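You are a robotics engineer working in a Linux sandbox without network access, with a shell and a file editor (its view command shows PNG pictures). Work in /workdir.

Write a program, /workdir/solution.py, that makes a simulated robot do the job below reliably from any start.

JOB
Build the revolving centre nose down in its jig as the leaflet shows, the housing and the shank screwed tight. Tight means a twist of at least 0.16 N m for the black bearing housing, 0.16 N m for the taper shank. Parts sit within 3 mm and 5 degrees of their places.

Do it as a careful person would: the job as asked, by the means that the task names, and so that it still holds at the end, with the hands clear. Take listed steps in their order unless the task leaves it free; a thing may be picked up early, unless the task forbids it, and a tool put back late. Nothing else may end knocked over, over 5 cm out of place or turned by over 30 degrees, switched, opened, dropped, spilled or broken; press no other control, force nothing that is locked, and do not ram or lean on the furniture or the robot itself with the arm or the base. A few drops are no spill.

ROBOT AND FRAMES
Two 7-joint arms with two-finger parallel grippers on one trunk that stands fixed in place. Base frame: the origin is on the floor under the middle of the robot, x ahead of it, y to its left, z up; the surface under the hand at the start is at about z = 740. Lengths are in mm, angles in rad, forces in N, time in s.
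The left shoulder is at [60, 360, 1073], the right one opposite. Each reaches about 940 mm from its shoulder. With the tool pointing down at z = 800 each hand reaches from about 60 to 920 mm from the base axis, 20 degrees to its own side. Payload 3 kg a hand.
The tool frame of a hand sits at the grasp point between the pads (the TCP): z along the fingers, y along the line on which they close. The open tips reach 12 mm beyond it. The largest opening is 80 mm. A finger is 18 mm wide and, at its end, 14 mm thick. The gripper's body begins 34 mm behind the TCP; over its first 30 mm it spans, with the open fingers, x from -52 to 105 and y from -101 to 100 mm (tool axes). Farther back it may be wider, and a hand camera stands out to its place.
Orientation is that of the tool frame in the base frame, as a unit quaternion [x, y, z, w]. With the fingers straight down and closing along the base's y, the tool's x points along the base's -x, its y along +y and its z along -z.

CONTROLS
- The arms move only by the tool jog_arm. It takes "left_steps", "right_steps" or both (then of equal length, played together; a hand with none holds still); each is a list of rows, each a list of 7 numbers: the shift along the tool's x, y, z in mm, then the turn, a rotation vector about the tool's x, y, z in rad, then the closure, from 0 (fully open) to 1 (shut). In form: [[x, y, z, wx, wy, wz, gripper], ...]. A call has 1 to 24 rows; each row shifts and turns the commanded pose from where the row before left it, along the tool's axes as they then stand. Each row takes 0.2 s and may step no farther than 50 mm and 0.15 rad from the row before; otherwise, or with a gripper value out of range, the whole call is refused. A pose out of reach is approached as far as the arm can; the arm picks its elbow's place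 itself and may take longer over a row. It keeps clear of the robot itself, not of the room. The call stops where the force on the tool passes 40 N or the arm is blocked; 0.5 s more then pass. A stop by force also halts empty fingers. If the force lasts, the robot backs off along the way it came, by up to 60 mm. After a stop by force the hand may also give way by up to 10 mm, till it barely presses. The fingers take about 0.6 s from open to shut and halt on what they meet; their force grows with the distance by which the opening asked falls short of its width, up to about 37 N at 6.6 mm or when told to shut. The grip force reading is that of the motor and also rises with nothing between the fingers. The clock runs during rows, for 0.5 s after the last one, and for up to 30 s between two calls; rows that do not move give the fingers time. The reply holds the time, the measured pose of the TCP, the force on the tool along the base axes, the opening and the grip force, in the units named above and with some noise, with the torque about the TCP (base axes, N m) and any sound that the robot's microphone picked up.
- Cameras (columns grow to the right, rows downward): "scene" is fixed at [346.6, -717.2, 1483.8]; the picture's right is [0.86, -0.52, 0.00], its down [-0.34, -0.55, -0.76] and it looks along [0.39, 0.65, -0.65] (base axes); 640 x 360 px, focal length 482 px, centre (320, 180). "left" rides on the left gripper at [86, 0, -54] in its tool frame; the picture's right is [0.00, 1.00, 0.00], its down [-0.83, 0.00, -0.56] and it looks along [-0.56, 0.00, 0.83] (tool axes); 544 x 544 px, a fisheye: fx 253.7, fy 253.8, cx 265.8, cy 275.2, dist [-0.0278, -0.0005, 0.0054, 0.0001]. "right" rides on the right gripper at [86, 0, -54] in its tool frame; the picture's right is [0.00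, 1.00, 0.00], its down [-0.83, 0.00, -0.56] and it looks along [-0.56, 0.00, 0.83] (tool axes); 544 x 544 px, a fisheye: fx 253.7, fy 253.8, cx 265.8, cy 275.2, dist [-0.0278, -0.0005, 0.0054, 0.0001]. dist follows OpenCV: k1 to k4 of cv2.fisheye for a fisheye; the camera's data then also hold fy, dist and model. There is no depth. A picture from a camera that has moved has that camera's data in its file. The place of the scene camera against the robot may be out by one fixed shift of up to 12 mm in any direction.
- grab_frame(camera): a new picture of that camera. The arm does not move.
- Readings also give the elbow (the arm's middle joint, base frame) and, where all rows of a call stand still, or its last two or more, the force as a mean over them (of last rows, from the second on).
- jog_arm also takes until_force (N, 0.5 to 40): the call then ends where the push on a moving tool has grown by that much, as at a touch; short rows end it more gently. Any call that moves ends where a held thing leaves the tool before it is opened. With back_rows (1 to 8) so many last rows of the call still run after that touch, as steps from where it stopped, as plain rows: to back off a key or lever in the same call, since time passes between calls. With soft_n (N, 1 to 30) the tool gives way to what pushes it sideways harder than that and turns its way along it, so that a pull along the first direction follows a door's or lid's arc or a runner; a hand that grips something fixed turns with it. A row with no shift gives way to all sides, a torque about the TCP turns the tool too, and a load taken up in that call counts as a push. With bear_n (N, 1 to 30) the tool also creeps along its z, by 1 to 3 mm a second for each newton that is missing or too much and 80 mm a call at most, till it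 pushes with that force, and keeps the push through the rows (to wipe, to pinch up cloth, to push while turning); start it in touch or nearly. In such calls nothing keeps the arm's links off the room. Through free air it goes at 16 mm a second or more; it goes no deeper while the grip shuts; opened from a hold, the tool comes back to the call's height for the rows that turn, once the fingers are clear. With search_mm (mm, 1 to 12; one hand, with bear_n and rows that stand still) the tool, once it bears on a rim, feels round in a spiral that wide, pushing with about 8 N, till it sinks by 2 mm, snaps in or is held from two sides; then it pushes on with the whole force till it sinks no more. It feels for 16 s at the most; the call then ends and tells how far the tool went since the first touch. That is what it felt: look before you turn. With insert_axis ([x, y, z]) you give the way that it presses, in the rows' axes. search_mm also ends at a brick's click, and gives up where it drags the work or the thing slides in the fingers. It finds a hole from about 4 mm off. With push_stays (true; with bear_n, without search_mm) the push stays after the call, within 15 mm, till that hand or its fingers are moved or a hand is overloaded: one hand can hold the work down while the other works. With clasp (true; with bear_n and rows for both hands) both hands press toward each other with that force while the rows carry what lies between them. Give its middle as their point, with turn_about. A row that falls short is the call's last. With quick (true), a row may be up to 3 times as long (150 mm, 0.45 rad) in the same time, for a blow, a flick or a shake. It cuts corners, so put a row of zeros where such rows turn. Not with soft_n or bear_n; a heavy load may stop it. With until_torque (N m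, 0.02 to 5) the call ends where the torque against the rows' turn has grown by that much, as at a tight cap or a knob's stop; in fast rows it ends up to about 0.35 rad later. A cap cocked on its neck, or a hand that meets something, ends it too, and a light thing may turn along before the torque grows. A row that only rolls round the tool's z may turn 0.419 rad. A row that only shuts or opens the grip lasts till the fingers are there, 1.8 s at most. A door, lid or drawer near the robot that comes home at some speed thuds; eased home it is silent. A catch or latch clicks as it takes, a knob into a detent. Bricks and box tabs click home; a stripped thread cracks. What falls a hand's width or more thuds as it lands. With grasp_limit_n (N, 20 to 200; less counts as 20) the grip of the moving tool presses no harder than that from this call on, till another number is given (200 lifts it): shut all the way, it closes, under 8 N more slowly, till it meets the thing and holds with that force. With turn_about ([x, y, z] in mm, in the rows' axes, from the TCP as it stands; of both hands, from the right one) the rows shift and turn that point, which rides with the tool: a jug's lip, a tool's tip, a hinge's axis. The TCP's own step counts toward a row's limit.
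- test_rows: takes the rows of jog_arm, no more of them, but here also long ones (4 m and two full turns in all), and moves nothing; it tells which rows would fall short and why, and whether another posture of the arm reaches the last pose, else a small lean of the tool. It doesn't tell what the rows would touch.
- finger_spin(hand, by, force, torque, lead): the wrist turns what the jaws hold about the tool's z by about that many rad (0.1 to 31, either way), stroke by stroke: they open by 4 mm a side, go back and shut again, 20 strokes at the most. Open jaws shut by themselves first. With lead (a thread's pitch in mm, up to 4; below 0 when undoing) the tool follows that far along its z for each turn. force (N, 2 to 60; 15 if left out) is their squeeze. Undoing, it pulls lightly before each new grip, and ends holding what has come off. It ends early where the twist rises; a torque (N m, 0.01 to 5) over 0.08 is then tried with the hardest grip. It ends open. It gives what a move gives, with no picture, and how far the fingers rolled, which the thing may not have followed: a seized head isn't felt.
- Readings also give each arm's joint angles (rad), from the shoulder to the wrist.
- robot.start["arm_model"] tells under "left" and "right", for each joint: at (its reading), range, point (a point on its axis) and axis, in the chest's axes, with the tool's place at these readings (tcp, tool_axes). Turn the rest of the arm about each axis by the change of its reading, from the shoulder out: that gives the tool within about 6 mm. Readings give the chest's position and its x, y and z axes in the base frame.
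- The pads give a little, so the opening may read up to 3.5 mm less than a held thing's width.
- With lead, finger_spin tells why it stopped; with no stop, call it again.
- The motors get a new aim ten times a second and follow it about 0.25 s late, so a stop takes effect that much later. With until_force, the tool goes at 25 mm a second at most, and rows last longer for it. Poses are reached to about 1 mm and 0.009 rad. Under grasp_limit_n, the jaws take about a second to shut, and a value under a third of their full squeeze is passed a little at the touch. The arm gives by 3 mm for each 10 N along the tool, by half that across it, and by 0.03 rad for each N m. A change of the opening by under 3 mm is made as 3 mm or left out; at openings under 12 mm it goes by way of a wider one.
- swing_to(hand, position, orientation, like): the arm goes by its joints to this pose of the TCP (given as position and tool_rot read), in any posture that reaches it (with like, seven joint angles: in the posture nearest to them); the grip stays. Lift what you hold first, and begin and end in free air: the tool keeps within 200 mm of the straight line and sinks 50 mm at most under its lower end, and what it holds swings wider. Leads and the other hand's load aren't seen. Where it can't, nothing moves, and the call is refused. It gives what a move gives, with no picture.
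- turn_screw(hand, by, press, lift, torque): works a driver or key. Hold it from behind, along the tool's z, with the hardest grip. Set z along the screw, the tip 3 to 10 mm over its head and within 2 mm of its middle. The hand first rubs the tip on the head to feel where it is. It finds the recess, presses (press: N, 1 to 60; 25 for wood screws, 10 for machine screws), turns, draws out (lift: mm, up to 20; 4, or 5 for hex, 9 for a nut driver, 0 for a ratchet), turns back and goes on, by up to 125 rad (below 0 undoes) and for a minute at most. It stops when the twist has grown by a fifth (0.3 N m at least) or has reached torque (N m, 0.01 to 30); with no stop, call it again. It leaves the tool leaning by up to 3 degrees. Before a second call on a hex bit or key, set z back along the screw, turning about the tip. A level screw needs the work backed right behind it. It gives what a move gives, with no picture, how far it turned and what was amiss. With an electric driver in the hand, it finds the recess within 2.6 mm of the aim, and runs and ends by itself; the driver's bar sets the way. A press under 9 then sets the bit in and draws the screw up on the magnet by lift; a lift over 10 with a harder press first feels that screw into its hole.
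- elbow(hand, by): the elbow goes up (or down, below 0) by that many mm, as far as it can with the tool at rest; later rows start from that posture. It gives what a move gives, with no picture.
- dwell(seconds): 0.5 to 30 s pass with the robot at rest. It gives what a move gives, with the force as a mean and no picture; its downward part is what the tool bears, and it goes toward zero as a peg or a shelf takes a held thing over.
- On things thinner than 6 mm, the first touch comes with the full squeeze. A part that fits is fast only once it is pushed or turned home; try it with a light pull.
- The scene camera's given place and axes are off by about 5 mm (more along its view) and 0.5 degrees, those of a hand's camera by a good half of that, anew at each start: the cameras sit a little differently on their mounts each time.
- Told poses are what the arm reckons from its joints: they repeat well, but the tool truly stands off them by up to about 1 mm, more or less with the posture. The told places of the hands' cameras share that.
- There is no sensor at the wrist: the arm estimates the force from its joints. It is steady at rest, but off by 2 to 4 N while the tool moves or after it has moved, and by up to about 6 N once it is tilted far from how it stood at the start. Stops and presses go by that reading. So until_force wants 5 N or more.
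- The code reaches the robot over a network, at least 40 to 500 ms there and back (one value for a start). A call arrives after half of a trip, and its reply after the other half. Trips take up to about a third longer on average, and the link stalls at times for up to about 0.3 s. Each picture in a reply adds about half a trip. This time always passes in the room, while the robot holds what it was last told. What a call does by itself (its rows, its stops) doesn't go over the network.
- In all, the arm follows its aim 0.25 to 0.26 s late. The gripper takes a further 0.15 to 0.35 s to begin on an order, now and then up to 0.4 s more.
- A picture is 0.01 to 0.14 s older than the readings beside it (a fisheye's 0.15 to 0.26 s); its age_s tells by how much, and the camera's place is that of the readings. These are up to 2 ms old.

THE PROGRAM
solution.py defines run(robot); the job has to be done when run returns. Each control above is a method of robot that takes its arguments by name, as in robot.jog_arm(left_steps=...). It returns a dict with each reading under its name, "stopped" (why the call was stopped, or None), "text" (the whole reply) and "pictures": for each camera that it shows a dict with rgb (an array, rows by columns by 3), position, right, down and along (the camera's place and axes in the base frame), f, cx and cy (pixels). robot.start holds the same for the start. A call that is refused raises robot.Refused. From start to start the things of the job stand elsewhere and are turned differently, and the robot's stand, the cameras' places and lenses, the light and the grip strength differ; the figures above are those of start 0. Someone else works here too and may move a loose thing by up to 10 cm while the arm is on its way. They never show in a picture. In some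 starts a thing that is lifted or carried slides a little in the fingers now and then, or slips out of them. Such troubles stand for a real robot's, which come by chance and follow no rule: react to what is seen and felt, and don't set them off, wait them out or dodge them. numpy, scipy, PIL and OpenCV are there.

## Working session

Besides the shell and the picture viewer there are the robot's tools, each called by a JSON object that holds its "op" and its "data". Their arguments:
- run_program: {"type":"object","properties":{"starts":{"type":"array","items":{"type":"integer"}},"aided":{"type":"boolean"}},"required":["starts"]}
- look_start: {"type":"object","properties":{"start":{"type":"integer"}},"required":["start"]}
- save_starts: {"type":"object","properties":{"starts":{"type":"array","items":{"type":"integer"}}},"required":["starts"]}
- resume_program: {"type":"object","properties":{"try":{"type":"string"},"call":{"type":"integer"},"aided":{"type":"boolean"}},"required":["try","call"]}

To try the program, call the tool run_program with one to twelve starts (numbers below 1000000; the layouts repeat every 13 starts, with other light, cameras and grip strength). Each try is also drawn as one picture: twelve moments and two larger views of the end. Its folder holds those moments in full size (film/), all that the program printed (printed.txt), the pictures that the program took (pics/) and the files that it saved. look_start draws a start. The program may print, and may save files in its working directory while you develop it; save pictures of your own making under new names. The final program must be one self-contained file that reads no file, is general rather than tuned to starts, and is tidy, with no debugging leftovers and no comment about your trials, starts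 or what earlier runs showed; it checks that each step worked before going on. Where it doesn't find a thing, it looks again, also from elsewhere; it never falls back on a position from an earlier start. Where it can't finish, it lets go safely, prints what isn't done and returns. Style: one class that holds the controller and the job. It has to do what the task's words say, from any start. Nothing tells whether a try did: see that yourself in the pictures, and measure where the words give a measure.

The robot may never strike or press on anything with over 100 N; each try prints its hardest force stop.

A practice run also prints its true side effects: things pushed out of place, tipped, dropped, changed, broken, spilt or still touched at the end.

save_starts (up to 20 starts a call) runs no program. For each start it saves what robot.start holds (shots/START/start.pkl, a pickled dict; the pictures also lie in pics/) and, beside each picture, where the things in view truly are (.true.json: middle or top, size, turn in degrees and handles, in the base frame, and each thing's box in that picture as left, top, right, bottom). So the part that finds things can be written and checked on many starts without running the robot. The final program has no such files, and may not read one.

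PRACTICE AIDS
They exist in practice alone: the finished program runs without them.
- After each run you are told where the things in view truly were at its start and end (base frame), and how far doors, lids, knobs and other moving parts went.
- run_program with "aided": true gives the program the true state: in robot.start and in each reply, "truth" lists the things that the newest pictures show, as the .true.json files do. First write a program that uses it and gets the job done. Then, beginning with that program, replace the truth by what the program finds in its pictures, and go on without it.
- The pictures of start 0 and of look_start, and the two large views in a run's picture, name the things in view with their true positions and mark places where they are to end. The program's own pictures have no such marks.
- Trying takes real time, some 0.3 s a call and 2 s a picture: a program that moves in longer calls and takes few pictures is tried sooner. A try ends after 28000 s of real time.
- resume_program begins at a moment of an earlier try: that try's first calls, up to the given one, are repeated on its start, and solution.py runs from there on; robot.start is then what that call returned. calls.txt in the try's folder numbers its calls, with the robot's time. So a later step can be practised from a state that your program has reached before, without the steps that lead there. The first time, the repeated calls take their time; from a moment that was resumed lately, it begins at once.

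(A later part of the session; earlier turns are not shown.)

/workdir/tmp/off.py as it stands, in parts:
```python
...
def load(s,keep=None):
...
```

```bash
cd /workdir; cat src/60_job.py src/dev.py
```

```text
    # ------------------------------------------------------------------ looking

    def overview(self):
        """Pictures of the whole bench, each time from other places."""
        ahead, height, sides = SURVEYS[self.surveys % len(SURVEYS)]
        self.surveys += 1
        views = []
        for hand, row in zip(HANDS, sides):
            self.set_gap(hand, OPEN)
            for y in row:
                self.travel(hand, self.frame((ahead, y, BENCH + height), DOWN))
                views.append(self.look(hand))
            if self.mount[hand] is self.told_mount[hand]:
                self.calibrate(views[-len(row):])
        return views

    def survey(self):
        """Find the fixtures and all loose parts, looking again from elsewhere as long as any is missing."""
        self.things = [thing for thing in self.things if thing.kind not in ORDER]
        self.urgent = []
        for _ in SURVEYS:
            views = self.overview()
            colours, free = self.take_stock(views)
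            if all(map(self.thing, FIXTURES)):
                for kind in self.missing().elements():
                    self.follow_up(islice(self.leads(views, colours, free, kind), 3))
            if not self.missing():
                break
        self.astray = {kind: spot for kind, spot in self.astray.items() if kind in self.missing()}

    def follow_up(self, leads):
        """Look closely where a part may be, till one of these places bears it out."""
        for lead in leads:
            viewpoint = self.viewpoint(lead)
            if viewpoint and self.locate(self.two_views(*viewpoint), lead) > 1.5 * LEAST_LIKENESS[lead.kind]:
                self.things.append(lead)
                return

    def viewpoint(self, thing):
        """A hand and a tool pose from which its camera has a close, clear view of a thing, or None."""
        middle, blockers = self.middle(thing.kind, thing.pose), self.blockers(thing)
        turns = Rotation.from_euler("ZY", list(product(range(0, 360, 30), range(-40, 41, 20))), degrees=True)
        poses = np.array([self.frame(middle + height * Z, turn @ DOWN)
                          for height in (65, 95, 135) for turn in turns.as_matrix()])
        costs = np.array([self.strain(hand, poses) + poses[:, 2, 3] / 30 for hand in HANDS])
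        for h, i in self.cheapest(costs):
            eye = (poses[i] @ self.mount[HANDS[h]])[:3, 3]
            hidden = (self.hidden(self.shapes[kind], self.unapply(pose, [middle]), self.unapply(pose, eye))[0]
                      for kind, pose in blockers)
            if not any(hidden) and not self.collides(HANDS[h], [poses[i]], OPEN, 12):
                return HANDS[h], poses[i]
        return None

    def two_views(self, hand, pose):
        """A picture from beside a tool pose and one from the pose itself, where the hand stays."""
        level = np.cross(pose[:3, 1], Z) / norm(np.cross(pose[:3, 1], Z))
        besides = (self.moved(pose, self.turn(Z * angle) @ level * 70 + rise * Z)
                   for rise in (0, 30, 70) for angle in np.radians([0, 45, -45, 90, -90, 135, -135, 180]))
        clear = (b for b in besides if self.strain(hand, b) < np.inf and not self.collides(hand, [b], self.gap(hand), 12))
        views = []
        for stop in (*islice(clear, 1), pose):
            self.travel(hand, stop)
            views.append(self.look(hand))
        return views

    def blockers(self, thing):
        """The things that may hide some of this one."""
        middle = self.middle(thing.kind, thing.pose)
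        return [(other.kind, other.pose) for other in self.things if other is not thing and other.kind != "leaflet"
                and norm(self.apply(other.pose, self.skins[other.kind]) - middle, axis=1).min() < 90]

    def upright_over(self, point):
        """The hand that reaches a point best with its fingers straight down, and that tool pose."""
        pose = self.frame(point, DOWN)
        return max(HANDS, key=lambda hand: self.posture(hand, pose).slack), pose

    def measure(self, fixture):
        """Measure a fixture's place from close by."""
        hand, pose = self.upright_over(self.apply(fixture.pose, (self.length(fixture.kind) + 60) * Z))
        self.set_gap(hand, OPEN, wait=False)
        views = self.two_views(hand, pose)
        fixture.pose, score = self.search(views, fixture.kind, [fixture.pose], self.grid([X, Y], 8, 0.75), UPRIGHT)
        if score < LEAST_LIKENESS[fixture.kind]:
            self.forget(fixture)
            raise RuntimeError(f"the {fixture.kind} is not where it was seen")
        fixture.measured = True

    def locate(self, views, thing):
        """Correct a part's pose by close pictures. Returns how well they bear it out."""
        kind, spot, blockers = thing.kind, self.middle(thing.kind, thing.pose), self.blockers(thing)
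        poses = self.rest_poses(kind, spot) + [thing.pose] * (not thing.tumbled)
        pose, _ = self.search(views, kind, poses, self.grid([X, Y], 22, 1.1), blockers=blockers, tries=4)
        freedom = LEANING if 0.7 < pose[2, 2] < 0.99 else UPRIGHT
        thing.pose, score = self.search(views, kind, [pose], self.grid([X, Y], 3, 0.5), freedom, blockers)
        if thing.tumbled:
            pose, better = self.search_tumbled(views, kind, spot, self.relief(thing), 1.2, blockers)
            if better > 1.12 * score:
                thing.pose, score = pose, better
        return score

    def inspect(self, thing, plan):
        """Measure a part's pose from just above the planned grasp."""
        self.set_gap(plan.hand, plan.width + FINGER_ROOM, wait=False)
        views = self.two_views(plan.hand, self.moved(plan.pick, HOVER * self.way_out(plan.pick)))
        if self.locate(views, thing) < LEAST_LIKENESS[thing.kind]:
            self.lose(thing, thing.pose)
            raise RuntimeError(f"the {thing.kind} is not where it was seen")

    def check_hold(self, view):
        """See whether the held part has slid down or swung between the fingers, and if so, how it sits now."""
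        held, tool = self.held[view.hand], view.tool
        kind, expected, closing = held.thing.kind, tool @ held.grip, tool[:3, 1]
        downs = -np.array([self.way_out(tool), tool[:3, :3] @ held.up])
        swings = np.radians(np.arange(-24, 25, 3)) if abs(held.grip[2, 2]) < 0.99 else np.zeros(1)
        freedom = np.vstack([np.hstack([downs, 0 * downs]), np.r_[0, 0, 0, closing * swings.max() / 40]])
        pose, score = self.search([view], kind, [expected], self.grid(downs, 1, 0.5), freedom)
        swung = [self.moved(expected, turn=closing * angle, about=self.apply(tool, 5 * Z)) for angle in swings]
        other, better = self.search([view], kind, swung, self.grid(downs, 6, 0.7) + 5 * downs.sum(0), freedom)
        if better > score + 0.08:
            pose, score = other, better
        ends = np.outer((0, 1), Z * self.length(kind))
        if score > LEAST_LIKENESS[kind] and norm(self.apply(pose, ends) - self.apply(expected, ends), axis=1).max() > 2:
            held.grip = inv(tool) @ pose

    def aim(self, plan):
        """Look at the held part and at its goal. Returns the tool pose that brings the one into the other.

        One picture doesn't tell well enough how a small ring sits. If it has slid, it only goes on deeper.
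        """
        view, host, held = self.look(plan.hand), plan.host, self.held[plan.hand]
        if self.length(held.thing.kind) > 20:
            self.check_hold(view)
        if host and host.kind == "work" and self.done > 1:
            pose, score = self.search([view], "work", [host.pose], self.grid([X, Y], 4, 0.5), ON_BENCH[:2],
                                      [("jig", host.pose), (held.thing.kind, view.tool @ held.grip)])
            if score > 0.3:
                plan.goal = pose @ self.frame(SEATS[self.done] * Z, pose[:3, :3].T @ plan.goal[:3, :3])
        return plan.goal @ inv(held.grip)

    # ------------------------------------------------------------------ handling

    def choose(self, plans):
        """The first of these plans that the arm's joints allow, or None."""
        refused = []
        for plan in plans:
            turns = np.array([plan.pick[:3, :3], plan.place[:3, :3]])
            if not any(hand == plan.hand and abs(turns - other).max() < 0.2 for hand, other in refused):
                above = self.frame(plan.drop * Z) @ plan.place
                if self.can_reach(plan.hand, [self.frame(HOVER * Z) @ plan.pick, plan.pick, above, plan.place]):
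                    return plan
                refused.append((plan.hand, turns))
        return None

    def holds(self, hand):
        held = self.held[hand]
        return bool(held) and -3.8 < self.gap(hand) - held.width < 2.5

    def pick(self, thing, plan):
        """Take a part and lift it."""
        hand, out = plan.hand, self.way_out(plan.pick)
        self.set_gap(hand, plan.width + FINGER_ROOM, wait=False)
        self.travel(hand, self.moved(plan.pick, HOVER * out))
        self.go(hand, plan.pick, 5, until_force=8)
        if self.miss(hand, plan.pick) > 3.5:
            self.lose(thing, thing.pose)
            raise RuntimeError(f"the fingers met something on their way to the {thing.kind}")
        self.set_gap(hand, 0)
        tool = self.tool(hand)
        grip = inv(tool) @ thing.pose
        middle = self.middle(thing.kind, grip)
        centred = self.moved(grip, -middle[1] * Y, np.cross(Y, grip[:3, 2]) * grip[1, 2], middle)
        self.held[hand] = SimpleNamespace(thing=thing, grip=centred, width=plan.width, up=out @ tool[:3, :3])
        if not self.holds(hand):
            self.held[hand] = None
            self.lose(thing, thing.pose)
            raise RuntimeError(f"the fingers did not close on the {thing.kind}")
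        in_host = norm((thing.pose - plan.goal)[:2, 3]) < 10
        if self.shift(hand, max(HOVER, plan.drop * in_host) * out) or not self.holds(hand):
            raise RuntimeError(f"the {thing.kind} did not come up with the hand")

    def sink(self, hand, height, force):
        """Lower the tool toward a height till it meets this force. Returns how far above that height it is then."""
        self.shift(hand, (height - 4 - force / STIFFNESS - self.tool(hand)[2, 3]) * Z, 5, until_force=force)
        return self.tool(hand)[2, 3] - height

    def lower(self, thing, plan):
        """Set the held part on or into its goal, far enough to let go, feeling for the way in if it meets a rim."""
        hand, entered = plan.hand, plan.drop - APPROACH - 3.5
        safe = SAFE_HEIGHTS.get(thing.kind, entered) if plan.final else 4 if plan.host else APPROACH
        for width in (4, 5, 7):
            place = self.aim(plan)
            self.go(hand, self.frame((plan.drop - 8) * Z) @ place, 5)
            height = self.sink(hand, place[2, 3], 7) if self.holds(hand) else 0
            for _ in range(2):
                if safe < height < entered and self.holds(hand):
                    height = self.sink(hand, place[2, 3], 14)
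                if height > safe and plan.host and self.holds(hand):
                    self.follow(hand, [], rest=2, bear_n=9, search_mm=width, insert_axis=(-place[2, :3]).tolist())
                    before, height = height, self.sink(hand, place[2, 3], 7) if self.holds(hand) else 0
                    if height > before - 2:
                        break
            if height <= safe or not self.holds(hand):
                return
            self.shift(hand, (plan.drop - height) * Z, rest=2)
        raise RuntimeError(f"the {thing.kind} does not go down into its place")

    def let_go(self, hand, rise=HOVER):
        """Open the fingers a little and bring them up and away."""
        held = self.held[hand]
        self.set_gap(hand, max(held.width + FINGER_ROOM if held else 0, self.gap(hand) + 4))
        self.held[hand] = None
        self.shift(hand, max(rise, HOVER) * self.way_out(self.tool(hand)))

    def put(self, thing, plan):
        """Carry the held part to its goal and leave it there. Returns whether it was screwed tight."""
        hand = plan.hand
        self.travel(hand, self.frame(plan.drop * Z) @ plan.place)
        if self.holds(hand):
            self.lower(thing, plan)
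        if not self.holds(hand) and not plan.final:
            raise RuntimeError(f"the {thing.kind} has slipped out of the fingers")
        tight = plan.final and thing.kind in THREADS and self.holds(hand) and self.screw(hand, thing.kind)
        thing.pose, thing.tumbled = plan.goal, self.length(thing.kind) < 30 and plan.goal[2, 2] < 0.99
        self.let_go(hand, plan.drop)
        return tight

    def roll(self, hand, angle, **options):
        return self.go(hand, self.tool(hand) @ self.frame(axes=self.turn(angle * Z)), **options)

    def screw(self, hand, kind):
        """Turn the part between the fingers down its thread. Returns whether it then withstands the test torque."""
        torque, test = THREADS[kind]
        for _ in range(5):
            self.call("finger_spin", hand=hand, by=31, force=20, torque=torque, lead=PITCH)
            gap = self.gap(hand)
            for _ in range(2):
                self.roll(hand, -0.5 * (self.posture(hand, self.tool(hand)).roll > 0))
                self.set_gap(hand, 0)
                tight = "torque" in (self.roll(hand, 0.2, turn=0.02, until_torque=test) or "")
                self.set_gap(hand, gap)
                if not tight:
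                    break
            else:
                return True
        return False

    def screw_again(self, thing, plan, height):
        """Take hold of a part that stands on its thread, undo it a little and screw it down anew."""
        hand, grasp = plan.hand, self.frame(height * Z) @ plan.place
        self.set_gap(hand, plan.width + 2 * FINGER_ROOM, wait=False)
        self.travel(hand, self.frame(HOVER * Z) @ grasp)
        self.go(hand, grasp, 5, until_force=8)
        self.call("finger_spin", hand=hand, by=-6, force=30, torque=1, lead=-PITCH)
        self.set_gap(hand, 0)
        self.sink(hand, plan.place[2, 3], 10)
        tight = self.screw(hand, thing.kind)
        self.let_go(hand)
        return tight

    def press(self, kind, force, turn):
        """Push the next part down with the fingertips. Returns how far above its seat it stays."""
        top = self.apply(self.seat(), (self.length(kind) + FINGERTIP) * Z)
        clear = max(top[2], BENCH + self.length(self.host().kind) + FINGERTIP) + 22
        hand, above = self.upright_over((*top[:2], clear))
        above = self.moved(above, turn=turn * Z)
        self.set_gap(hand, PRESS_GAPS.get(kind, 19), wait=False)
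        self.travel(hand, above)
        height = self.sink(hand, top[2], force)
        self.go(hand, above)
        return height

    def check_seat(self, thing, plan, tight):
        """Feel whether the part is home, and bring it home if it isn't."""
        kind, first = thing.kind, 28 if thing.kind in PUSH_FITS else 12
        for force, turn in ((first, 0), (28, 1), (34, -1), (37, 0)):
            height = self.press(kind, force, turn)
            if height < -SEAT_TOLERANCE:
                self.lose(thing, self.seat())
                raise RuntimeError(f"the {kind} is not in its place")
            if height < SEAT_TOLERANCE and (tight or kind not in THREADS):
                return
            thing.pose = self.frame(height * Z) @ plan.goal
            if kind in THREADS:
                tight = self.screw_again(thing, plan, height)
        thing.tumbled, self.beyond_help = True, self.done > 1
        raise RuntimeError(f"the {kind} does not go home")

    def recover(self):
        """After a mishap: lay down what a hand still holds, and bring the hands up clear of everything."""
        for hand, held in self.held.items():
            if held and self.gap(hand) > 8:
                self.follow(hand, [], rest=3)
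            if held and self.gap(hand) > 8 and self.closure[hand] == 1:
                self.lay_down(hand)
            if held:
                self.lose(held.thing, self.tool(hand))
            if held or self.tool(hand)[2, 3] < BENCH + 200:
                self.let_go(hand)

    def lay_down(self, hand):
        """Lower the held part till it rests: on a clear place if there is a way to one, else where it is."""
        held, tool = self.held[hand], self.tool(hand)
        held.thing.pose = tool @ held.grip
        grasp = SimpleNamespace(tools=tool[None], widths=np.array([held.width]), costs=np.zeros(1),
                                clear={(other, 0): other == hand for other in HANDS})
        plan = self.choose(chain(self.relays(held.thing, grasp), self.standing_up(held.thing, grasp)))
        way = plan and self.route(hand, tool, self.frame(HOVER * Z) @ plan.place)
        if way:
            self.follow(hand, way, rest=2)
        self.sink(hand, BENCH + 2 * FINGERTIP - 4, 7)
        if way and plan.host:
            self.follow(hand, [], rest=2, bear_n=9, search_mm=6, insert_axis=(-plan.place[2, :3]).tolist())

    # ------------------------------------------------------------------ the job

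    def take(self, thing, options):
        """Look closely at a part and pick it up for the best of its plans. Returns that plan."""
        plan = next(options(thing), None)
        if plan is None and self.viewpoint(thing):
            self.locate(self.two_views(*self.viewpoint(thing)), thing)
            plan = next(options(thing), None)
        if plan:
            if plan.host and plan.host.kind in FIXTURES and not plan.host.measured:
                self.measure(plan.host)
            self.inspect(thing, plan)
            plan = self.choose(options(thing))
        if plan is None:
            self.lose(thing, thing.pose)
            raise RuntimeError(f"there is no way to take the {thing.kind}")
        self.pick(thing, plan)
        return plan

    def advance(self):
        """Do the next step toward seating the next part."""
        if self.missing():
            self.survey()
            if self.missing():
                self.beyond_help = self.fruitless
                self.fruitless = True
                raise RuntimeError("not found: " + ", ".join(self.missing()))
            self.urgent, self.fruitless = self.hemmed_in(), False
        if not self.thing("jig").measured:
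            self.measure(self.thing("jig"))
        if self.urgent:
            thing = self.urgent.pop(0)
            self.put(thing, self.take(thing, lambda part: self.relays(part, self.grasps(part))))
            return
        thing = self.thing(ORDER[self.done])
        plan = self.take(thing, self.moves)
        tight = self.put(thing, plan)
        if plan.final:
            self.check_seat(thing, plan, tight)
            self.add_to_work(thing)

    @staticmethod
    def attempt(step, *arguments):
        """Do a step and tell what went wrong, if anything did. Returns whether it worked."""
        try:
            step(*arguments)
        except Exception as trouble:
            print("trouble:", trouble)
            return False
        return True

    def run(self):
        steps = Counter()
        while self.done < len(ORDER) and steps[self.done] < STEPS_PER_PART and not self.beyond_help:
            steps[self.done] += 1
            if not self.attempt(self.advance):
                self.attempt(self.recover)
        for hand in HANDS:
            self.attempt(self.travel, hand, self.home(hand))
        if self.done < len(ORDER):
            print("not fitted:", ", ".join(ORDER[self.done:]))
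        else:
            print("the centre is built; the housing and the shank are tight")


def run(robot):
    CentreBuilder(robot).run()


# ---- development wrapper (never part of the final file)
import pickle, time, traceback, os
np.set_printoptions(precision=2, suppress=True, linewidth=200)
NAMES={'bronze nose ring':'nose ring','pointed spindle':'spindle','large ball bearing':'large bearing','bronze spacer':'spacer','black thrust washer':'washer','ball cage':'cage','small ball bearing':'small bearing','black bearing housing':'housing','taper shank':'shank'}
def tilt(T): return np.degrees(np.arccos(np.clip(abs(T[2,2]),0,1)))
def draw(v,view,kind,T,S=200,half=None,txt='',blockers=()):
    P,uv,n=v.edges_in(view,kind,T,3.5,blockers)
    if not len(uv): return np.zeros((S,S,3),np.uint8)
    c=(uv.max(0)+uv.min(0))/2; half=half or (uv.max(0)-uv.min(0)).max()/2*1.3+6; s=S/2/half
    A=np.array([[s,0,S/2-s*c[0]],[0,s,S/2-s*c[1]]])
    im=cv2.warpAffine(np.ascontiguousarray(np.asarray(view.lens['rgb'])[...,::-1]),A,(S,S),flags=cv2.INTER_CUBIC); im=(255*np.clip(im/200.,0,1)**.7).astype(np.uint8)
    for p in uv@A[:,:2].T+A[:,2]: cv2.circle(im,tuple((p*16).astype(int).tolist()),8,(255,255,0),-1,cv2.LINE_AA,4)
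    cv2.putText(im,txt,(2,12),0,.4,(0,255,255),1)
    return im
class Stop(BaseException): pass
class Dev(CentreBuilder):
    def __init__(s,robot,resume=None):
        s.n=0; s.arm_log=[]; s.logf=open('log.txt','w'); s.shots=[]; s.crops=[]; s.depth=0; s.truth=None; s.stop_at=99; s.quiet=False
        if resume:
            d=pickle.load(open(resume,'rb')); s.robot=robot; s.__dict__.update(d); s.state.update(robot.start); s.shapes={**s.shapes,**SHAPES}; s.skins={k:s.skin(k) for k in s.shapes}
        else: super().__init__(robot)
    def log(s,*a): print(*a,file=s.logf,flush=True)
    def dump(s):
        d={k:v for k,v in s.__dict__.items() if k not in('robot','logf','shots','crops','skins','arm_log','stop_at','depth')}
        d['state']={k:v for k,v in s.state.items() if k!='pictures' and not k.startswith('stopped in')}
        pickle.dump(d,open(f'state{s.n}.pkl','wb')); s.log(f'## state{s.n} done={s.done}')
    def call(s,control,**k):
        s.n+=1; r=super().call(control,**k); h=k.get('hand') or ('left' if 'left_steps' in k else 'right')
        o={a:(np.round(b,2).tolist() if not isinstance(b,str) else b) for a,b in k.items() if not a.endswith('steps') and a!='hand'}
        extra=[l for l in r['text'].splitlines() if not l.startswith(('left_','right_','t:','chest','left joints','right joints','stopped in','stops so far'))]
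        s.log('   ',s.n,h[0].upper(),control if control!='jog_arm' else len(k[h+'_steps']),o or '',f"t{r['t']:.0f}",r[h+'_position'],f'{tilt(s.tool(h)):.0f}d F',r[h+'_force'],'gap',r[h+'_finger_gap'],r[h+'_grip_force'],'STOP '+str(r['stopped']).replace('the force on the tool changed by as much as was asked','TOUCH').split('; the commanded')[0].replace('stopped in ','').replace(' (right hand)','').replace(' (left hand)','') if r['stopped'] else '',f"Tz {r[h+'_ft_torque'][2]}" if 'until_torque' in k else '',' / '.join(extra)[:200])
        A=s.posture(h,s.tool(h)); s.arm_log.append((s.n,h,r[h+'_joint angles'],r[h+'_elbow'],tilt(s.tool(h)),A.slack,A.twist,np.pi-A.bend,A.roll+s.arms[h].mid_roll))
        return r
    def look(s,hand):
        s.n+=1; r=s.robot.grab_frame(camera=hand); w=s.make_view(hand,r['pictures'][hand]); w.n=s.n; s.truth=r.get('truth') or s.truth
        s.shots.append(dict(n=s.n,hand=hand,picture=r['pictures'][hand],gap=s.gap(hand),truth=r.get('truth'),done=s.done)); s.log('   ',s.n,'look',hand); return w
    def true(s,kind,c):
        ts=[t for t in s.truth or [] if NAMES.get(t['name'])==kind]
        if not ts: return ''
        t=min(ts,key=lambda t:norm(t['centre']-c)); return f"true {t['centre']} tilt {t['tilt']} yaw {t['yaw']}"
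    def take_stock(s,*a,**k):
        s.quiet=True; r=super().take_stock(*a,**k); s.quiet=False
        s.log('stock',' '.join(f'{t.kind[:5]}{s.middle(t.kind,t.pose).round().astype(int)}{t.score:.2f}' for t in s.things),'missing',list(s.missing())); return r
    def leads(s,*a):
        t=time.time(); s.quiet=True; L=list(super().leads(*a)); s.quiet=False
        s.log('  !! leads',a[-1],f'{time.time()-t:.0f}s',' '.join(f'{s.middle(t.kind,t.pose).round().astype(int)}{tilt(t.pose):.0f}d {t.score:.2f}' for t in L[:4])); return iter(L)
    def attempt(s,step,*a):
        try: step(*a)
        except Exception as e:
            s.quiet=False; m=str(e)[:110] if isinstance(e,RuntimeError) else traceback.format_exc()[-700:]; print(f'[{s.n} d{s.done}]',m); s.log('  !! trouble',m); return False
        return True
    def search(s,views,kind,poses,*a,**k):
        P,sc=super().search(views,kind,poses,*a,**k)
        if not s.quiet:
            c=s.middle(kind,P); s.log(f'  fit#{len(s.crops)}',kind,c,'d',c-s.middle(kind,poses[0]),f'tilt {tilt(P):.1f} score {sc:.2f}',s.true(kind,c))
            s.crops.append(draw(s,views[-1],kind,P,txt=f'#{len(s.crops)} c{getattr(views[-1],"n",0)} {sc:.2f}'))
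        return P,sc
    def can_reach(s,hand,stops):
        s.n+=1; r=super().can_reach(hand,stops)
        if not r: s.log('  !! test_rows refused',hand,[round(tilt(T)) for T in stops],s.posture(hand,np.array(stops)).slack,s.posture(hand,np.array(stops)).roll)
        return r
    def check_hold(s,view):
        h=s.held[view.hand]; g=h.grip; s.log('  <expect',s.middle(h.thing.kind,view.tool@g)); super().check_hold(view)
        if h.grip is not g: s.log('  !! grip changed',s.middle(h.thing.kind,h.grip)-s.middle(h.thing.kind,g),np.degrees(Rotation.from_matrix(h.grip[:3,:3]@g[:3,:3].T).as_rotvec()))
    def choose(s,*a,**k):
        t=time.time(); p=super().choose(*a,**k)
        s.log('  plan',f'{time.time()-t:.1f}s',p and f'{p.hand} {tilt(p.pick):.0f}>{tilt(p.place):.0f} w{p.width} cost {p.cost:.1f} final {p.final}')
        return p
    def advance(s):
        s.dump()
        if s.done>=s.stop_at: raise Stop()
        return super().advance()
    def finish(s):
        pickle.dump(dict(shots=s.shots,mount=s.mount,told=s.told_mount,things=s.things),open('shots.pkl','wb'))
        pickle.dump(s.arm_log,open('arm.pkl','wb'))
        for k in range(0,len(s.crops),24):
            ims=s.crops[k:k+24]; ims+=[ims[0]*0]*(-len(ims)%6)
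            cv2.imwrite(f'fits{k//24}.png',np.vstack([np.hstack(ims[i:i+6]) for i in range(0,len(ims),6)]))
def wrap(name):
    def f(s,*a,**k):
        s.log(' >',name); r=getattr(CentreBuilder,name)(s,*a,**k)
        if isinstance(r,(bool,float,np.bool_,str)): s.log(' <',name,r)
        return r
    setattr(Dev,name,f)
for name in ('survey','inspect','pick','put','check_seat','screw','press','lower','let_go','aim','recover','lay_down','screw_again','follow_up'):
    if hasattr(CentreBuilder,name): wrap(name)
def run(robot):
    v=Dev(robot,RESUME); v.stop_at=STOP_AT; t=time.time()
    try: (globals().get('script') or Dev.run)(v)
    except Stop: pass
    except Exception: print(traceback.format_exc()[-900:])
    v.finish(); print(f'done {v.done} calls {v.n} real {time.time()-t:.0f}s')
```

```bash
cd /workdir; cat src/20_cam.py src/30_find.py; cat tmp/plan.py; cat dev.sh build.sh
```

```text
    # ------------------------------------------------------------------ pictures

    def make_view(self, hand, picture):
        """A hand camera's picture with its colour gradients and the tool pose that it was taken from."""
        axes = Rotation.from_matrix(np.transpose([picture[k] for k in ("right", "down", "along")])).as_matrix()
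        told = self.frame(picture["position"], axes)
        if hand not in self.mount:
            self.told_mount[hand] = self.mount[hand] = inv(self.tool(hand)) @ told
        rgb = cv2.GaussianBlur(np.asarray(picture["rgb"], np.float32), (0, 0), 0.7)
        red, green, blue = cv2.split(np.log(rgb + 25))
        tint = cv2.GaussianBlur(cv2.merge([red - green, (red + green) / 2 - blue]), (0, 0), 0.7)
        colour = np.dstack([(red + green + blue) / 3, 2 * tint])
        dx, dy = cv2.Sobel(colour, -1, 1, 0, scale=1 / 8), cv2.Sobel(colour, -1, 0, 1, scale=1 / 8)
        xx, yy, xy = (dx * dx).sum(2), (dy * dy).sum(2), (dx * dy).sum(2)
        grain = 3 * np.median((xx + yy)[150:350, 150:400]) + 0.012 ** 2
        view = SimpleNamespace(
            hand=hand, tool=told @ inv(self.told_mount[hand]), gap=self.gap(hand), lens=picture,
            dx=dx, dy=dy, grain=grain, edges=cv2.merge([xx - yy, 2 * xy]) / (xx + yy + grain)[..., None])
        bench = MAP[10:190:5, ::5]
        near = self.in_sight(view, bench) & (norm(bench - view.tool[:3, 3], axis=-1) < view.tool[2, 3] - BENCH + 160)
        view.colour = colour - np.median(self.sample(colour, self.project(view, bench))[near] if near.any()
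                                         else colour[150:350, 150:400].reshape(-1, 3), 0)
        return view

    def camera(self, view):
        return view.tool @ self.mount[view.hand]

    def project(self, view, points):
        x, y, z = np.moveaxis(self.unapply(self.camera(view), points), -1, 0)
        lens, r = view.lens, np.sqrt(x * x + y * y) + 1e-9
        angle = np.arctan2(r, z)
        scale = angle * np.polyval([*lens["dist"][::-1], 1], angle * angle) / r
        return np.stack([lens["f"] * scale * x + lens["cx"], lens["fy"] * scale * y + lens["cy"]], -1) - 0.5

    @staticmethod
    def sample(image, pixels, how=cv2.INTER_LINEAR):
        return cv2.remap(image, pixels.astype(np.float32), None, how)

    def in_sight(self, view, points):
        """Which points lie within the picture and are not hidden by the camera's own hand."""
        lens = view.lens
        seen = norm(self.project(view, points) - (lens["cx"], lens["cy"]), axis=-1) < lens["f"]
        eye = self.mount[view.hand][:3, 3]
        per_step = 1 / (self.unapply(view.tool, points) - eye + 1e-9)
        for low, high in self.hand_boxes(view.gap)[:5]:
            a, b = (low - eye) * per_step, (high - eye) * per_step
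            enter, leave = np.minimum(a, b).max(-1), np.maximum(a, b).min(-1)
            seen &= (enter > leave) | (enter > 0.99)
        return seen

    def edges_in(self, view, kind, pose, spacing=2.5, blockers=()):
        """A thing's visible edge points with their pixels and their normals in the picture."""
        eye = self.camera(view)[:3, 3]
        points, ways = self.outline(kind, pose, eye, spacing * norm(self.middle(kind, pose) - eye) / view.lens["f"])
        seen = self.in_sight(view, points) | (kind == "pads")
        for other, place in blockers:
            seen &= ~self.hidden(self.shapes[other], self.unapply(place, points), self.unapply(place, eye))
        points, ways = points[seen], ways[seen]
        pixels = self.project(view, points)
        along = self.project(view, points + 0.05 * ways) - pixels
        along /= norm(along, axis=1)[:, None] + 1e-12
        return points, pixels, along[:, ::-1] * (1, -1)

    def pixel_rates(self, view, points):
        """How the points' pixels move for each millimetre along the base axes."""
        return (self.project(view, points[:, None] + 0.5 * np.eye(3))
                - self.project(view, points[:, None] - 0.5 * np.eye(3)))

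    def agreement(self, views, kind, pose, shifts=np.zeros((1, 3)), spacing=2.5, blockers=()):
        """For each shift of the pose, how well the pictures' edges follow the thing's (0: chance, 1: fully)."""
        total, count = np.zeros(len(shifts)), 0
        for view in views:
            points, pixels, normal = self.edges_in(view, kind, pose, spacing, blockers)
            if len(points):
                found = self.sample(view.edges, pixels + np.tensordot(shifts, self.pixel_rates(view, points), (1, 1)))
                wanted = np.stack([normal[:, 0] ** 2 - normal[:, 1] ** 2, 2 * normal[:, 0] * normal[:, 1]], 1)
                total += found.reshape(len(shifts), -1) @ wanted.ravel()
                count += len(points)
        return total / (count + 5)

    def misfit(self, view, kind, pose, reach, blockers=()):
        """Match a thing's edges to the picture's within reach pixels: points, rates, offsets and weights."""
        points, pixels, normal = self.edges_in(view, kind, pose, blockers=blockers)
        if not len(points):
            return points, points, np.zeros(0), np.zeros(0)
        steps = np.arange(-2 * reach - 1, 2 * reach + 1.1, 0.5)
        line = pixels[:, None] + steps[:, None] * normal[:, None]
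        dx, dy = self.sample(view.dx, line, cv2.INTER_CUBIC), self.sample(view.dy, line, cv2.INTER_CUBIC)
        nx, ny = normal[:, :1, None], normal[:, 1:, None]
        across, along = ((dx * nx + dy * ny) ** 2).sum(2), ((dy * nx - dx * ny) ** 2).sum(2)
        before, here, after = across[:, :-2], across[:, 1:-1], across[:, 2:]
        merit = (here / (here + 8 * along[:, 1:-1] + 2 * view.grain) * (here > before) * (here >= after)
                 * np.exp(-0.5 * (steps[1:-1] / reach) ** 2))
        best = np.arange(len(points)), merit.argmax(1)
        bend = np.minimum(before[best] - 2 * here[best] + after[best], -1e-12)
        offsets = steps[1:-1][best[1]] + np.clip(0.25 * (before[best] - after[best]) / bend, -0.5, 0.5)
        return points, np.einsum("nij,nj->ni", self.pixel_rates(view, points), normal), offsets, merit[best]

    def refine(self, views, kind, pose, freedom, blockers=(), reaches=(3, 2, 1.4, 1, 1)):
        """Move a pose till its edges lie on the pictures'. Rows of freedom are shifts and turns about its middle."""
        for reach in reaches:
            points, rates, offsets, weights = map(np.concatenate, zip(
                *(self.misfit(view, kind, pose, reach, blockers) for view in views)))
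            middle = self.middle(kind, pose)
            slopes = np.hstack([rates, np.cross(points - middle, rates)]) @ freedom.T * weights[:, None]
            step = np.linalg.solve(slopes.T @ slopes + np.eye(len(freedom)), slopes.T @ (offsets * weights)) @ freedom
            pose = self.moved(pose, step[:3], step[3:], middle)
        return pose

    @staticmethod
    def grid(axes, reach, step):
        """Shifts on a grid along the given axes."""
        ticks = np.arange(-np.ceil(reach / step), np.ceil(reach / step) + 1) * step
        return np.stack(np.meshgrid(*[ticks] * len(axes)), -1).reshape(-1, len(axes)) @ np.array(axes)

    def calibrate(self, views):
        """Correct a camera's mount by where it sees its own open finger pads."""
        views = [SimpleNamespace(**{**vars(view), "tool": np.eye(4)}) for view in views]
        shifts = self.grid([X, Y, Z], 9, 0.75)
        pads = self.frame(shifts[self.agreement(views[:2], "pads", np.eye(4), shifts, spacing=4).argmax()])
        pads = self.refine(views, "pads", pads, np.diag([3, 3, 3, 3e-4, 3e-4, 3e-4]))
        self.mount[views[0].hand] = inv(pads) @ self.mount[views[0].hand]

    # ------------------------------------------------------------------ finding things

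    @staticmethod
    def tone(colour, name):
        """How much colours (relative to the bench's) look like a material, from 0 to 1."""
        light, red, yellow = np.moveaxis(colour, -1, 0)
        grey = np.clip(-(red + yellow) / 0.25 - 0.3, 0, 1)
        reddish = np.clip((red - yellow / 2) / 0.15 - 0.3, 0, 1)
        if name == "red":
            return reddish
        if name == "warm":
            return np.clip((red + yellow) / 0.25 - 0.3, 0, 1) * (1 - reddish)
        if name == "green":
            return grey * np.clip((yellow / 2 - red) / 0.1 - 0.3, 0, 1)
        if name == "black":
            return grey * np.clip(-light / 0.4, 0, 1)
        return grey

    def bench_map(self, views):
        """The bench's colours from above, blended from the nearest views."""
        total, weights = 0, 1e-7
        for view in views:
            weight = self.in_sight(view, MAP) * (300 / norm(MAP - self.camera(view)[:3, 3], axis=-1)) ** 12
            total = total + weight[..., None] * self.sample(view.colour, self.project(view, MAP))
            weights = weights + weight
        return (total / weights[..., None]).astype(np.float32)

    def find_leaflet(self, colours):
        """The leaflet's pose from the front edge of the wide pale patch at the back, if there is one."""
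        pale = ((self.tone(colours, "steel") > 0.4) & (colours[..., 0] > -0.1) & (MAP[..., 0] > 850)).astype(np.uint8)
        _, labels, boxes, _ = cv2.connectedComponentsWithStats(pale)
        wide = [i for i, box in enumerate(boxes) if i and box[2] * MAP_STEP > 300]
        if not wide:
            return None
        patch = labels == max(wide, key=lambda i: boxes[i][2])
        columns = np.flatnonzero(patch.any(0))
        front = MAP[patch.argmax(0)[columns], columns]
        lines = []
        for yaw in np.radians(np.arange(-45, 45, 0.5)):
            depth = front @ (np.cos(yaw), np.sin(yaw), 0)
            level = abs(depth[:, None] - depth) < 4
            lines.append((level.sum(1).max(), yaw, level[level.sum(1).argmax()]))
        _, yaw, on_edge = max(lines, key=lambda line: line[0])
        foot = front[on_edge][[0, -1]].mean(0) + (8, 0, -10)
        return self.frame(foot, self.turn(Z * yaw) @ self.turn(Y * np.radians(24)))

    def rest_pose(self, kind, spot, rest, yaw):
        axes = self.turn(Z * yaw) @ self.turn(Y * np.radians(rest[0]))
        return self.frame((*spot[:2], BENCH + rest[1]) - axes[:, 2] * self.length(kind) / 2, axes)

    def over_rack(self, point, margin):
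        rack = self.thing("rack")
        return bool(rack) and (abs(self.unapply(rack.pose, point)[:2]) - SHAPES["rack"][0]["flats"]).max() < margin

    def rest_poses(self, kind, spot):
        """A thing's poses with its middle over a spot, for all the turns that look different."""
        poses = []
        for rest in RESTS[kind] + (RACK_RESTS.get(kind, []) if self.over_rack(spot, 15) else []):
            if rest[0] % 180 or kind == "block":
                yaws = np.arange(0, 360, 7.5 if self.length(kind) > 30 else 20)
            else:
                yaws = np.arange(-90, 90, 5) if "flats" in SHAPES[kind][0] else [0]
            poses += [self.rest_pose(kind, spot, rest, yaw) for yaw in np.radians(yaws)]
        return poses

    def likeness(self, views, kind, pose, blockers=()):
        """How well the pictures' edges and colours bear out a thing at a pose."""
        points, tones = self.apply(pose, self.skins[kind] * (0.9, 0.9, 1)), [np.zeros(1)]
        for view in views:
            seen = self.in_sight(view, points)
            if seen.any():
                tones.append(self.tone(self.sample(view.colour, self.project(view, points[None, seen]))[0], TONES[kind]))
        edges = self.agreement(views, kind, pose, blockers=blockers)[0]
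        return edges * min(1, 0.3 + 1.4 * np.concatenate(tones).mean())

    def search(self, views, kind, poses, shifts, freedom=ON_BENCH, blockers=(), tries=2):
        """The best of these poses under these shifts (one set for all or one for each), refined, and its likeness."""
        shifts = np.broadcast_to(shifts, (len(poses), *np.shape(shifts)[-2:]))
        scores = np.array([self.agreement(views, kind, *pair, 3.5, blockers) for pair in zip(poses, shifts)])
        found = []
        for i in np.argsort(-scores.max(1))[:tries]:
            pose = self.moved(poses[i], shifts[i, scores[i].argmax()])
            pose = self.refine(views, kind, pose, freedom, blockers, reaches=(1.5, 1.2, 1, 1))
            found.append((pose, self.likeness(views, kind, pose, blockers)))
        return max(found, key=lambda pair: pair[1])

    def relief(self, skip=None):
        """The heights of the known things over the map."""
        heights, levels = np.zeros(MAP.shape[:2], np.float32), np.arange(1.0, 130)
        for thing in self.things:
            if thing is not skip:
                cells = self.footprint(thing, 0)
                columns = MAP[cells][:, None] * (1, 1, 0) + np.outer(BENCH + levels, Z)
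                solid = self.inside(self.shapes[thing.kind], self.unapply(thing.pose, columns))
                heights[cells] = np.maximum(heights[cells], (solid * (levels + 0.7)).max(1))
        return BENCH + cv2.erode(heights, np.ones((3, 3)))

    def search_tumbled(self, views, kind, spot, relief, step, blockers=()):
        """Look near a spot for a part that may have come to rest in any attitude, on or against anything."""
        pitch = 15 if self.length(kind) < 30 else 8
        tilts = {"nose ring": range(0, 181, pitch)}.get(kind, range(0, 91, pitch))
        if self.length(kind) > 30:
            tilts = (0, 180, *(RESTS[kind][0][0] + pitch * np.arange(-4, 5)))
        poses = [self.rest_pose(kind, spot, (tilt, 15), yaw) for tilt in tilts
                 for yaw in np.linspace(0, 2 * np.pi, int(360 / pitch * np.sin(np.radians(tilt))) + 1, endpoint=False)]
        level, shifts = self.grid([X, Y], 10 * step, step), []
        for pose in poses:
            points = self.apply(pose, self.skins[kind][::len(self.skins[kind]) // 100 + 1]) + level[:, None]
            ground = self.sample(relief, (points - MAP[0, 0])[..., 1::-1] / MAP_STEP, cv2.INTER_NEAREST)
            shifts.append(level + np.outer((np.maximum(ground, BENCH) - points[..., 2]).max(1), Z))
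        pose, _ = self.search(views, kind, poses, shifts, FREE, blockers, tries=5)
        spins = np.radians(range(0, 180, 6) if "flats" in SHAPES[kind][0] else [0])
        return self.search(views, kind, [pose @ self.frame(axes=self.turn(Z * spin)) for spin in spins],
                           self.grid([X, Y, Z], 1, 0.5), FREE, blockers)

    def best_views(self, views, point, count):
        seeing = [view for view in views if self.in_sight(view, point)]
        return sorted(seeing, key=lambda view: norm(self.camera(view)[:3, 3] - point))[:count]

    def spots(self, kind, colours, free):
        """Places on the map whose colour suggests this kind of thing."""
        size = np.ptp(self.skins[kind], axis=0).max()
        contrast = norm(cv2.GaussianBlur(colours, (0, 0), 1) - cv2.GaussianBlur(colours, (0, 0), 6), axis=-1)
        heat = np.clip(cv2.GaussianBlur(contrast, (0, 0), 3) / 0.05 - 0.7, 0, 1) * free
        heat = cv2.GaussianBlur(heat * (0.2 + 0.8 * self.tone(colours, TONES[kind])), (0, 0), size / 4 / MAP_STEP)
        floor = 0.12 if kind not in FIXTURES else 0.6 * heat.max()
        for _ in range(24 if size < 40 else 10):
            peak = np.unravel_index(heat.argmax(), heat.shape)
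            if heat[peak] <= floor:
                return
            yield MAP[peak]
            heat[norm(MAP - MAP[peak], axis=-1) < max(20, size / 2)] = 0

    def footprint(self, thing, margin):
        """The cells of the map that lie under a thing."""
        cells = (self.apply(thing.pose, self.skins[thing.kind]) - MAP[0, 0])[:, 1::-1] / MAP_STEP
        mask, hull = np.zeros(MAP.shape[:2], np.uint8), cv2.convexHull(np.round(cells).astype(np.int32))
        cv2.fillConvexPoly(mask, hull, 1)
        return cv2.polylines(mask, [hull], True, 1, int(2 * margin / MAP_STEP) + 1) > 0

    def clash(self, one, other):
        """Whether two findings claim the same room."""
        if "rack" in (one.kind, other.kind) and {one.kind, other.kind} & set(RACK_RESTS):
            return False
        a, b = self.footprint(one, 0), self.footprint(other, 0)
        return (a & b).sum() > 0.3 * min(a.sum(), b.sum())

    @staticmethod
    def finding(kind, pose, score=1.0, tumbled=False):
        return SimpleNamespace(kind=kind, pose=pose, score=score, tumbled=tumbled, measured=False)

    def find(self, views, colours, free, kinds):
        """Look for these things on the free part of the map; the most convincing findings get their room first."""
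        findings, kinds = [], list(kinds)
        for kind in set(kinds):
            spots = [(spot, 18) for spot in self.spots(kind, colours, free)]
            if kind in RACK_RESTS and self.thing("rack"):
                spots += [(self.apply(self.thing("rack").pose, (0, y, 10)), 14) for y in range(-92, 93, 23)]
            for spot, reach in spots:
                seeing = self.best_views(views, spot, 3 if self.length(kind) < 20 else 2)
                if seeing:
                    shifts = self.grid([X, Y], *((40, 3) if kind in FIXTURES else (reach, 1.5)))
                    pose, score = self.search(seeing, kind, self.rest_poses(kind, spot), shifts)
                    findings.append(self.finding(kind, pose, score))
        for finding in sorted(findings, key=lambda found: -found.score):
            if (finding.kind in kinds and finding.score > LEAST_LIKENESS[finding.kind]
                    and not any(self.clash(finding, thing) for thing in self.things)):
                kinds.remove(finding.kind)
                self.things.append(finding)
                free &= ~self.footprint(finding, 6)

    def thing(self, kind):
        return next((thing for thing in self.things if thing.kind == kind), None)

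    def forget(self, thing):
        self.things = [other for other in self.things if other is not thing]

    def lose(self, thing, near):
        """Note that a part has to be looked for anew, and near which pose it was last."""
        self.forget(thing)
        self.astray[thing.kind] = near[:3, 3]

    def missing(self):
        """The fixtures and the parts still to be fitted whose places aren't known."""
        return Counter(FIXTURES + ORDER[self.done:]) - Counter(thing.kind for thing in self.things)

    def take_stock(self, views):
        """Find missing things that lie in their usual ways. Returns the bench's colours and its free cells."""
        colours = self.bench_map(views)
        pose = None if self.thing("leaflet") else self.find_leaflet(colours)
        if pose is not None:
            self.things.append(self.finding("leaflet", pose))
        colours -= cv2.resize(median_filter(colours[2::5, 2::5], (21, 21, 1)), colours.shape[1::-1])
        free = MAP[..., 0] > BENCH_FRONT
        for thing in self.things:
            free &= ~self.footprint(thing, 10)
            if thing.kind == "leaflet":
                depth, side, _ = np.moveaxis(self.unapply(thing.pose, MAP), -1, 0)
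                free &= (depth < -15) | (abs(side) > 215 + depth / 2)
        for group in (("jig",), ("block", "rack"), ("housing", "nose ring", "large bearing"), ("spindle", "shank"),
                      ("washer", "small bearing", "spacer", "cage")):
            wanted = self.missing() - Counter(list(self.astray))
            self.find(views, colours, free, [kind for kind in wanted.elements() if kind in group])
            if self.thing("jig"):
                free &= abs(MAP[..., 1] - self.thing("jig").pose[1, 3]) < BENCH_HALF_WIDTH
        return colours, free

    def leads(self, views, colours, free, kind):
        """Where a part may have tumbled to, the likeliest place first."""
        spots = list(self.spots(kind, colours, free))
        if kind in self.astray:
            spots += list(self.astray[kind] + self.grid([X, Y], 38, 38))
            for fixture, xs, ys in (("jig", (-45, 0, 45), range(-76, 77, 38)), ("rack", (-18, 18), range(-95, 96, 38))):
                spots += [self.apply(self.thing(fixture).pose, (x, y, 0)) for x, y in product(xs, ys)]
        relief, leads = self.relief(), []
        for spot in spots:
            seeing = self.best_views(views, np.array([*spot[:2], BENCH + 10]), 3)
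            if seeing:
                pose, score = self.search_tumbled(seeing, kind, spot, relief, 2.0)
                leads.append(self.finding(kind, pose, score, tumbled=True))
        while leads:
            best = max(leads, key=lambda lead: lead.score)
            leads = [lead for lead in leads if norm(self.middle(kind, lead.pose) - self.middle(kind, best.pose)) > 12]
            yield best

from off import *
tl=lambda T:np.degrees(np.arccos(min(1,-T[2,2])))*(1 if T[2,0]>-.01 else -1)
for s in [int(a) for a in sys.argv[1:]]:
    st=pickle.load(open(f'/workdir/shots/{s}/start.pkl','rb')); v=CentreBuilder(SimpleNamespace(start=st)); v.things=pickle.load(open(f'things{s}.pkl','rb'))
    t0=time.time();o=''
    def do(th,p):
        v.held[p.hand]=SimpleNamespace(thing=th,grip=inv(p.pick)@th.pose); v.state[p.hand+'_finger_gap']=p.width; v.closure[p.hand]=1
        w=v.route(p.hand,v.moved(p.pick,HOVER*v.way_out(p.pick)),v.frame(p.drop*Z)@p.place); v.held[p.hand]=None; th.pose=p.goal
        return f' {p.hand[0].upper()}{tl(p.pick):.0f}>{tl(p.place):.0f}{"L"*int(p.width>70)} {p.cost:.1f}'+(f' tw{tw:.1f}' if w and (tw:=v.posture(p.hand,np.array(w)).twist.max())>1.5 else '')+(' NOWAY' if w is None else '')
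    for th in v.hemmed_in():
        p=next(v.relays(th,v.grasps(th)),None); o+=f' early {th.kind[:4]}'+(do(th,p) if p else ' NONE')
    for k in ORDER:
        th=v.thing(k); o+=f'|{k[:3]}'
        for n in range(4):
            p=next(v.moves(th),None)
            if not p: o+=' NONE'; break
            o+=do(th,p)
            if p.final: break
        v.add_to_work(th)
    print(s,f'{time.time()-t0:.0f}s',o,flush=True)
#!/bin/sh
# dev.sh [stop_at] [resume state file] [script file]: development build (with logging) -> solution.py
cd /workdir; cat src/[0-9]*.py src/dev.py > solution.py
echo "STOP_AT=${1:-99}" >> solution.py
if [ -n "$2" ]; then echo "RESUME='/workdir/$2'" >> solution.py; else echo "RESUME=None" >> solution.py; fi
[ -n "$3" ] && cat $3 >> solution.py
python3 -m py_compile solution.py
#!/bin/sh
cd /workdir; cat src/[0-9]*.py > ${1:-solution.py}
```

```bash
cd /workdir/tmp; cat off.py | head -30; python3 - <<'E'
import pickle,numpy as np
st=pickle.load(open('/workdir/shots/1/start.pkl','rb'))
for h in('left','right'):
    m=st['arm_model'][h]; P=np.array(m['point']); f=P[4]-P[3]; print(h,f/np.linalg.norm(f)@m['axis'][4], m['range'])
E
```

```text
import sys,glob,pickle,time,json,re
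exec(compile(''.join(open(f).read() for f in sorted(glob.glob('/workdir/src/[0-9]*.py'))),'/workdir/tmp/built.py','exec'))
open('/workdir/tmp/built.py','w').write(''.join(open(f).read() for f in sorted(glob.glob('/workdir/src/[0-9]*.py'))))
np.set_printoptions(precision=2,suppress=True,linewidth=200)
NAMES={'bronze nose ring':'nose ring','pointed spindle':'spindle','large ball bearing':'large bearing','bronze spacer':'spacer','black thrust washer':'washer','ball cage':'cage','small ball bearing':'small bearing','black bearing housing':'housing','taper shank':'shank'}
def load(s,keep=None):
    st,D=pickle.load(open(f'/workdir/runs/005_start{s}/data.pkl','rb'))
    v=CentreBuilder(SimpleNamespace(start=st))
    W=[v.make_view(h,st['pictures'][h]) for h in('left','right')]
    for w in W: w.tag='start'; w.truth=st['truth']
    for o in D:
        if keep and NAMES.get(o['tag'],o['tag']) not in (*keep,'survey'): continue
        w=v.make_view(o['hand'],o['pictures'][o['hand']]); w.tag=NAMES.get(o['tag'],o['tag']); w.truth=o['truth']; W.append(w)
    for h in('left','right'): v.calibrate([w for w in W if w.hand==h and w.tag=='survey'])
    if keep: W=[w for w in W if w.tag in keep]
    return v,W,[(NAMES[t['name']],t) for t in st['truth'] if t['name'] in NAMES]
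def draw(v,view,kind,T,S=200,half=None,txt='',blockers=()):
    P,uv,n=v.edges_in(view,kind,T,2.5,blockers)
    if not len(uv): return np.zeros((S,S,3),np.uint8)
    c=(uv.max(0)+uv.min(0))/2; half=half or (uv.max(0)-uv.min(0)).max()/2*1.2+3; s=S/2/half
    A=np.array([[s,0,S/2-s*c[0]],[0,s,S/2-s*c[1]]])
    im=cv2.warpAffine(np.ascontiguousarray(view.lens['rgb'][...,::-1]),A,(S,S),flags=cv2.INTER_CUBIC); im=(255*np.clip(im/200.,0,1)**.7).astype(np.uint8)
    for p in uv@A[:,:2].T+A[:,2]: cv2.circle(im,tuple((p*16).astype(int).tolist()),8,(255,255,0),-1,cv2.LINE_AA,4)
    cv2.putText(im,txt,(2,12),0,.4,(0,255,255),1)
    return im
def sheet(f,ims,cols):
    ims=list(ims)
    while len(ims)%cols: ims.append(ims[0]*0)
    cv2.imwrite(f,np.vstack([np.hstack(ims[i:i+cols]) for i in range(0,len(ims),cols)]))
left -0.9776851800578144 [[-2.86234, 2.86234], [-1.72788, 1.72788], [-2.86234, 2.86234], [0.10472, 3.03687], [-2.86234, 2.86234], [-0.57596, 3.12414], [-3.64774, 2.07694]]
right 0.9777047329000109 [[-2.86234, 2.86234], [-1.72788, 1.72788], [-2.86234, 2.86234], [0.10472, 3.03687], [-2.86234, 2.86234], [-0.57596, 3.12414], [-3.64774, 2.07694]]
```

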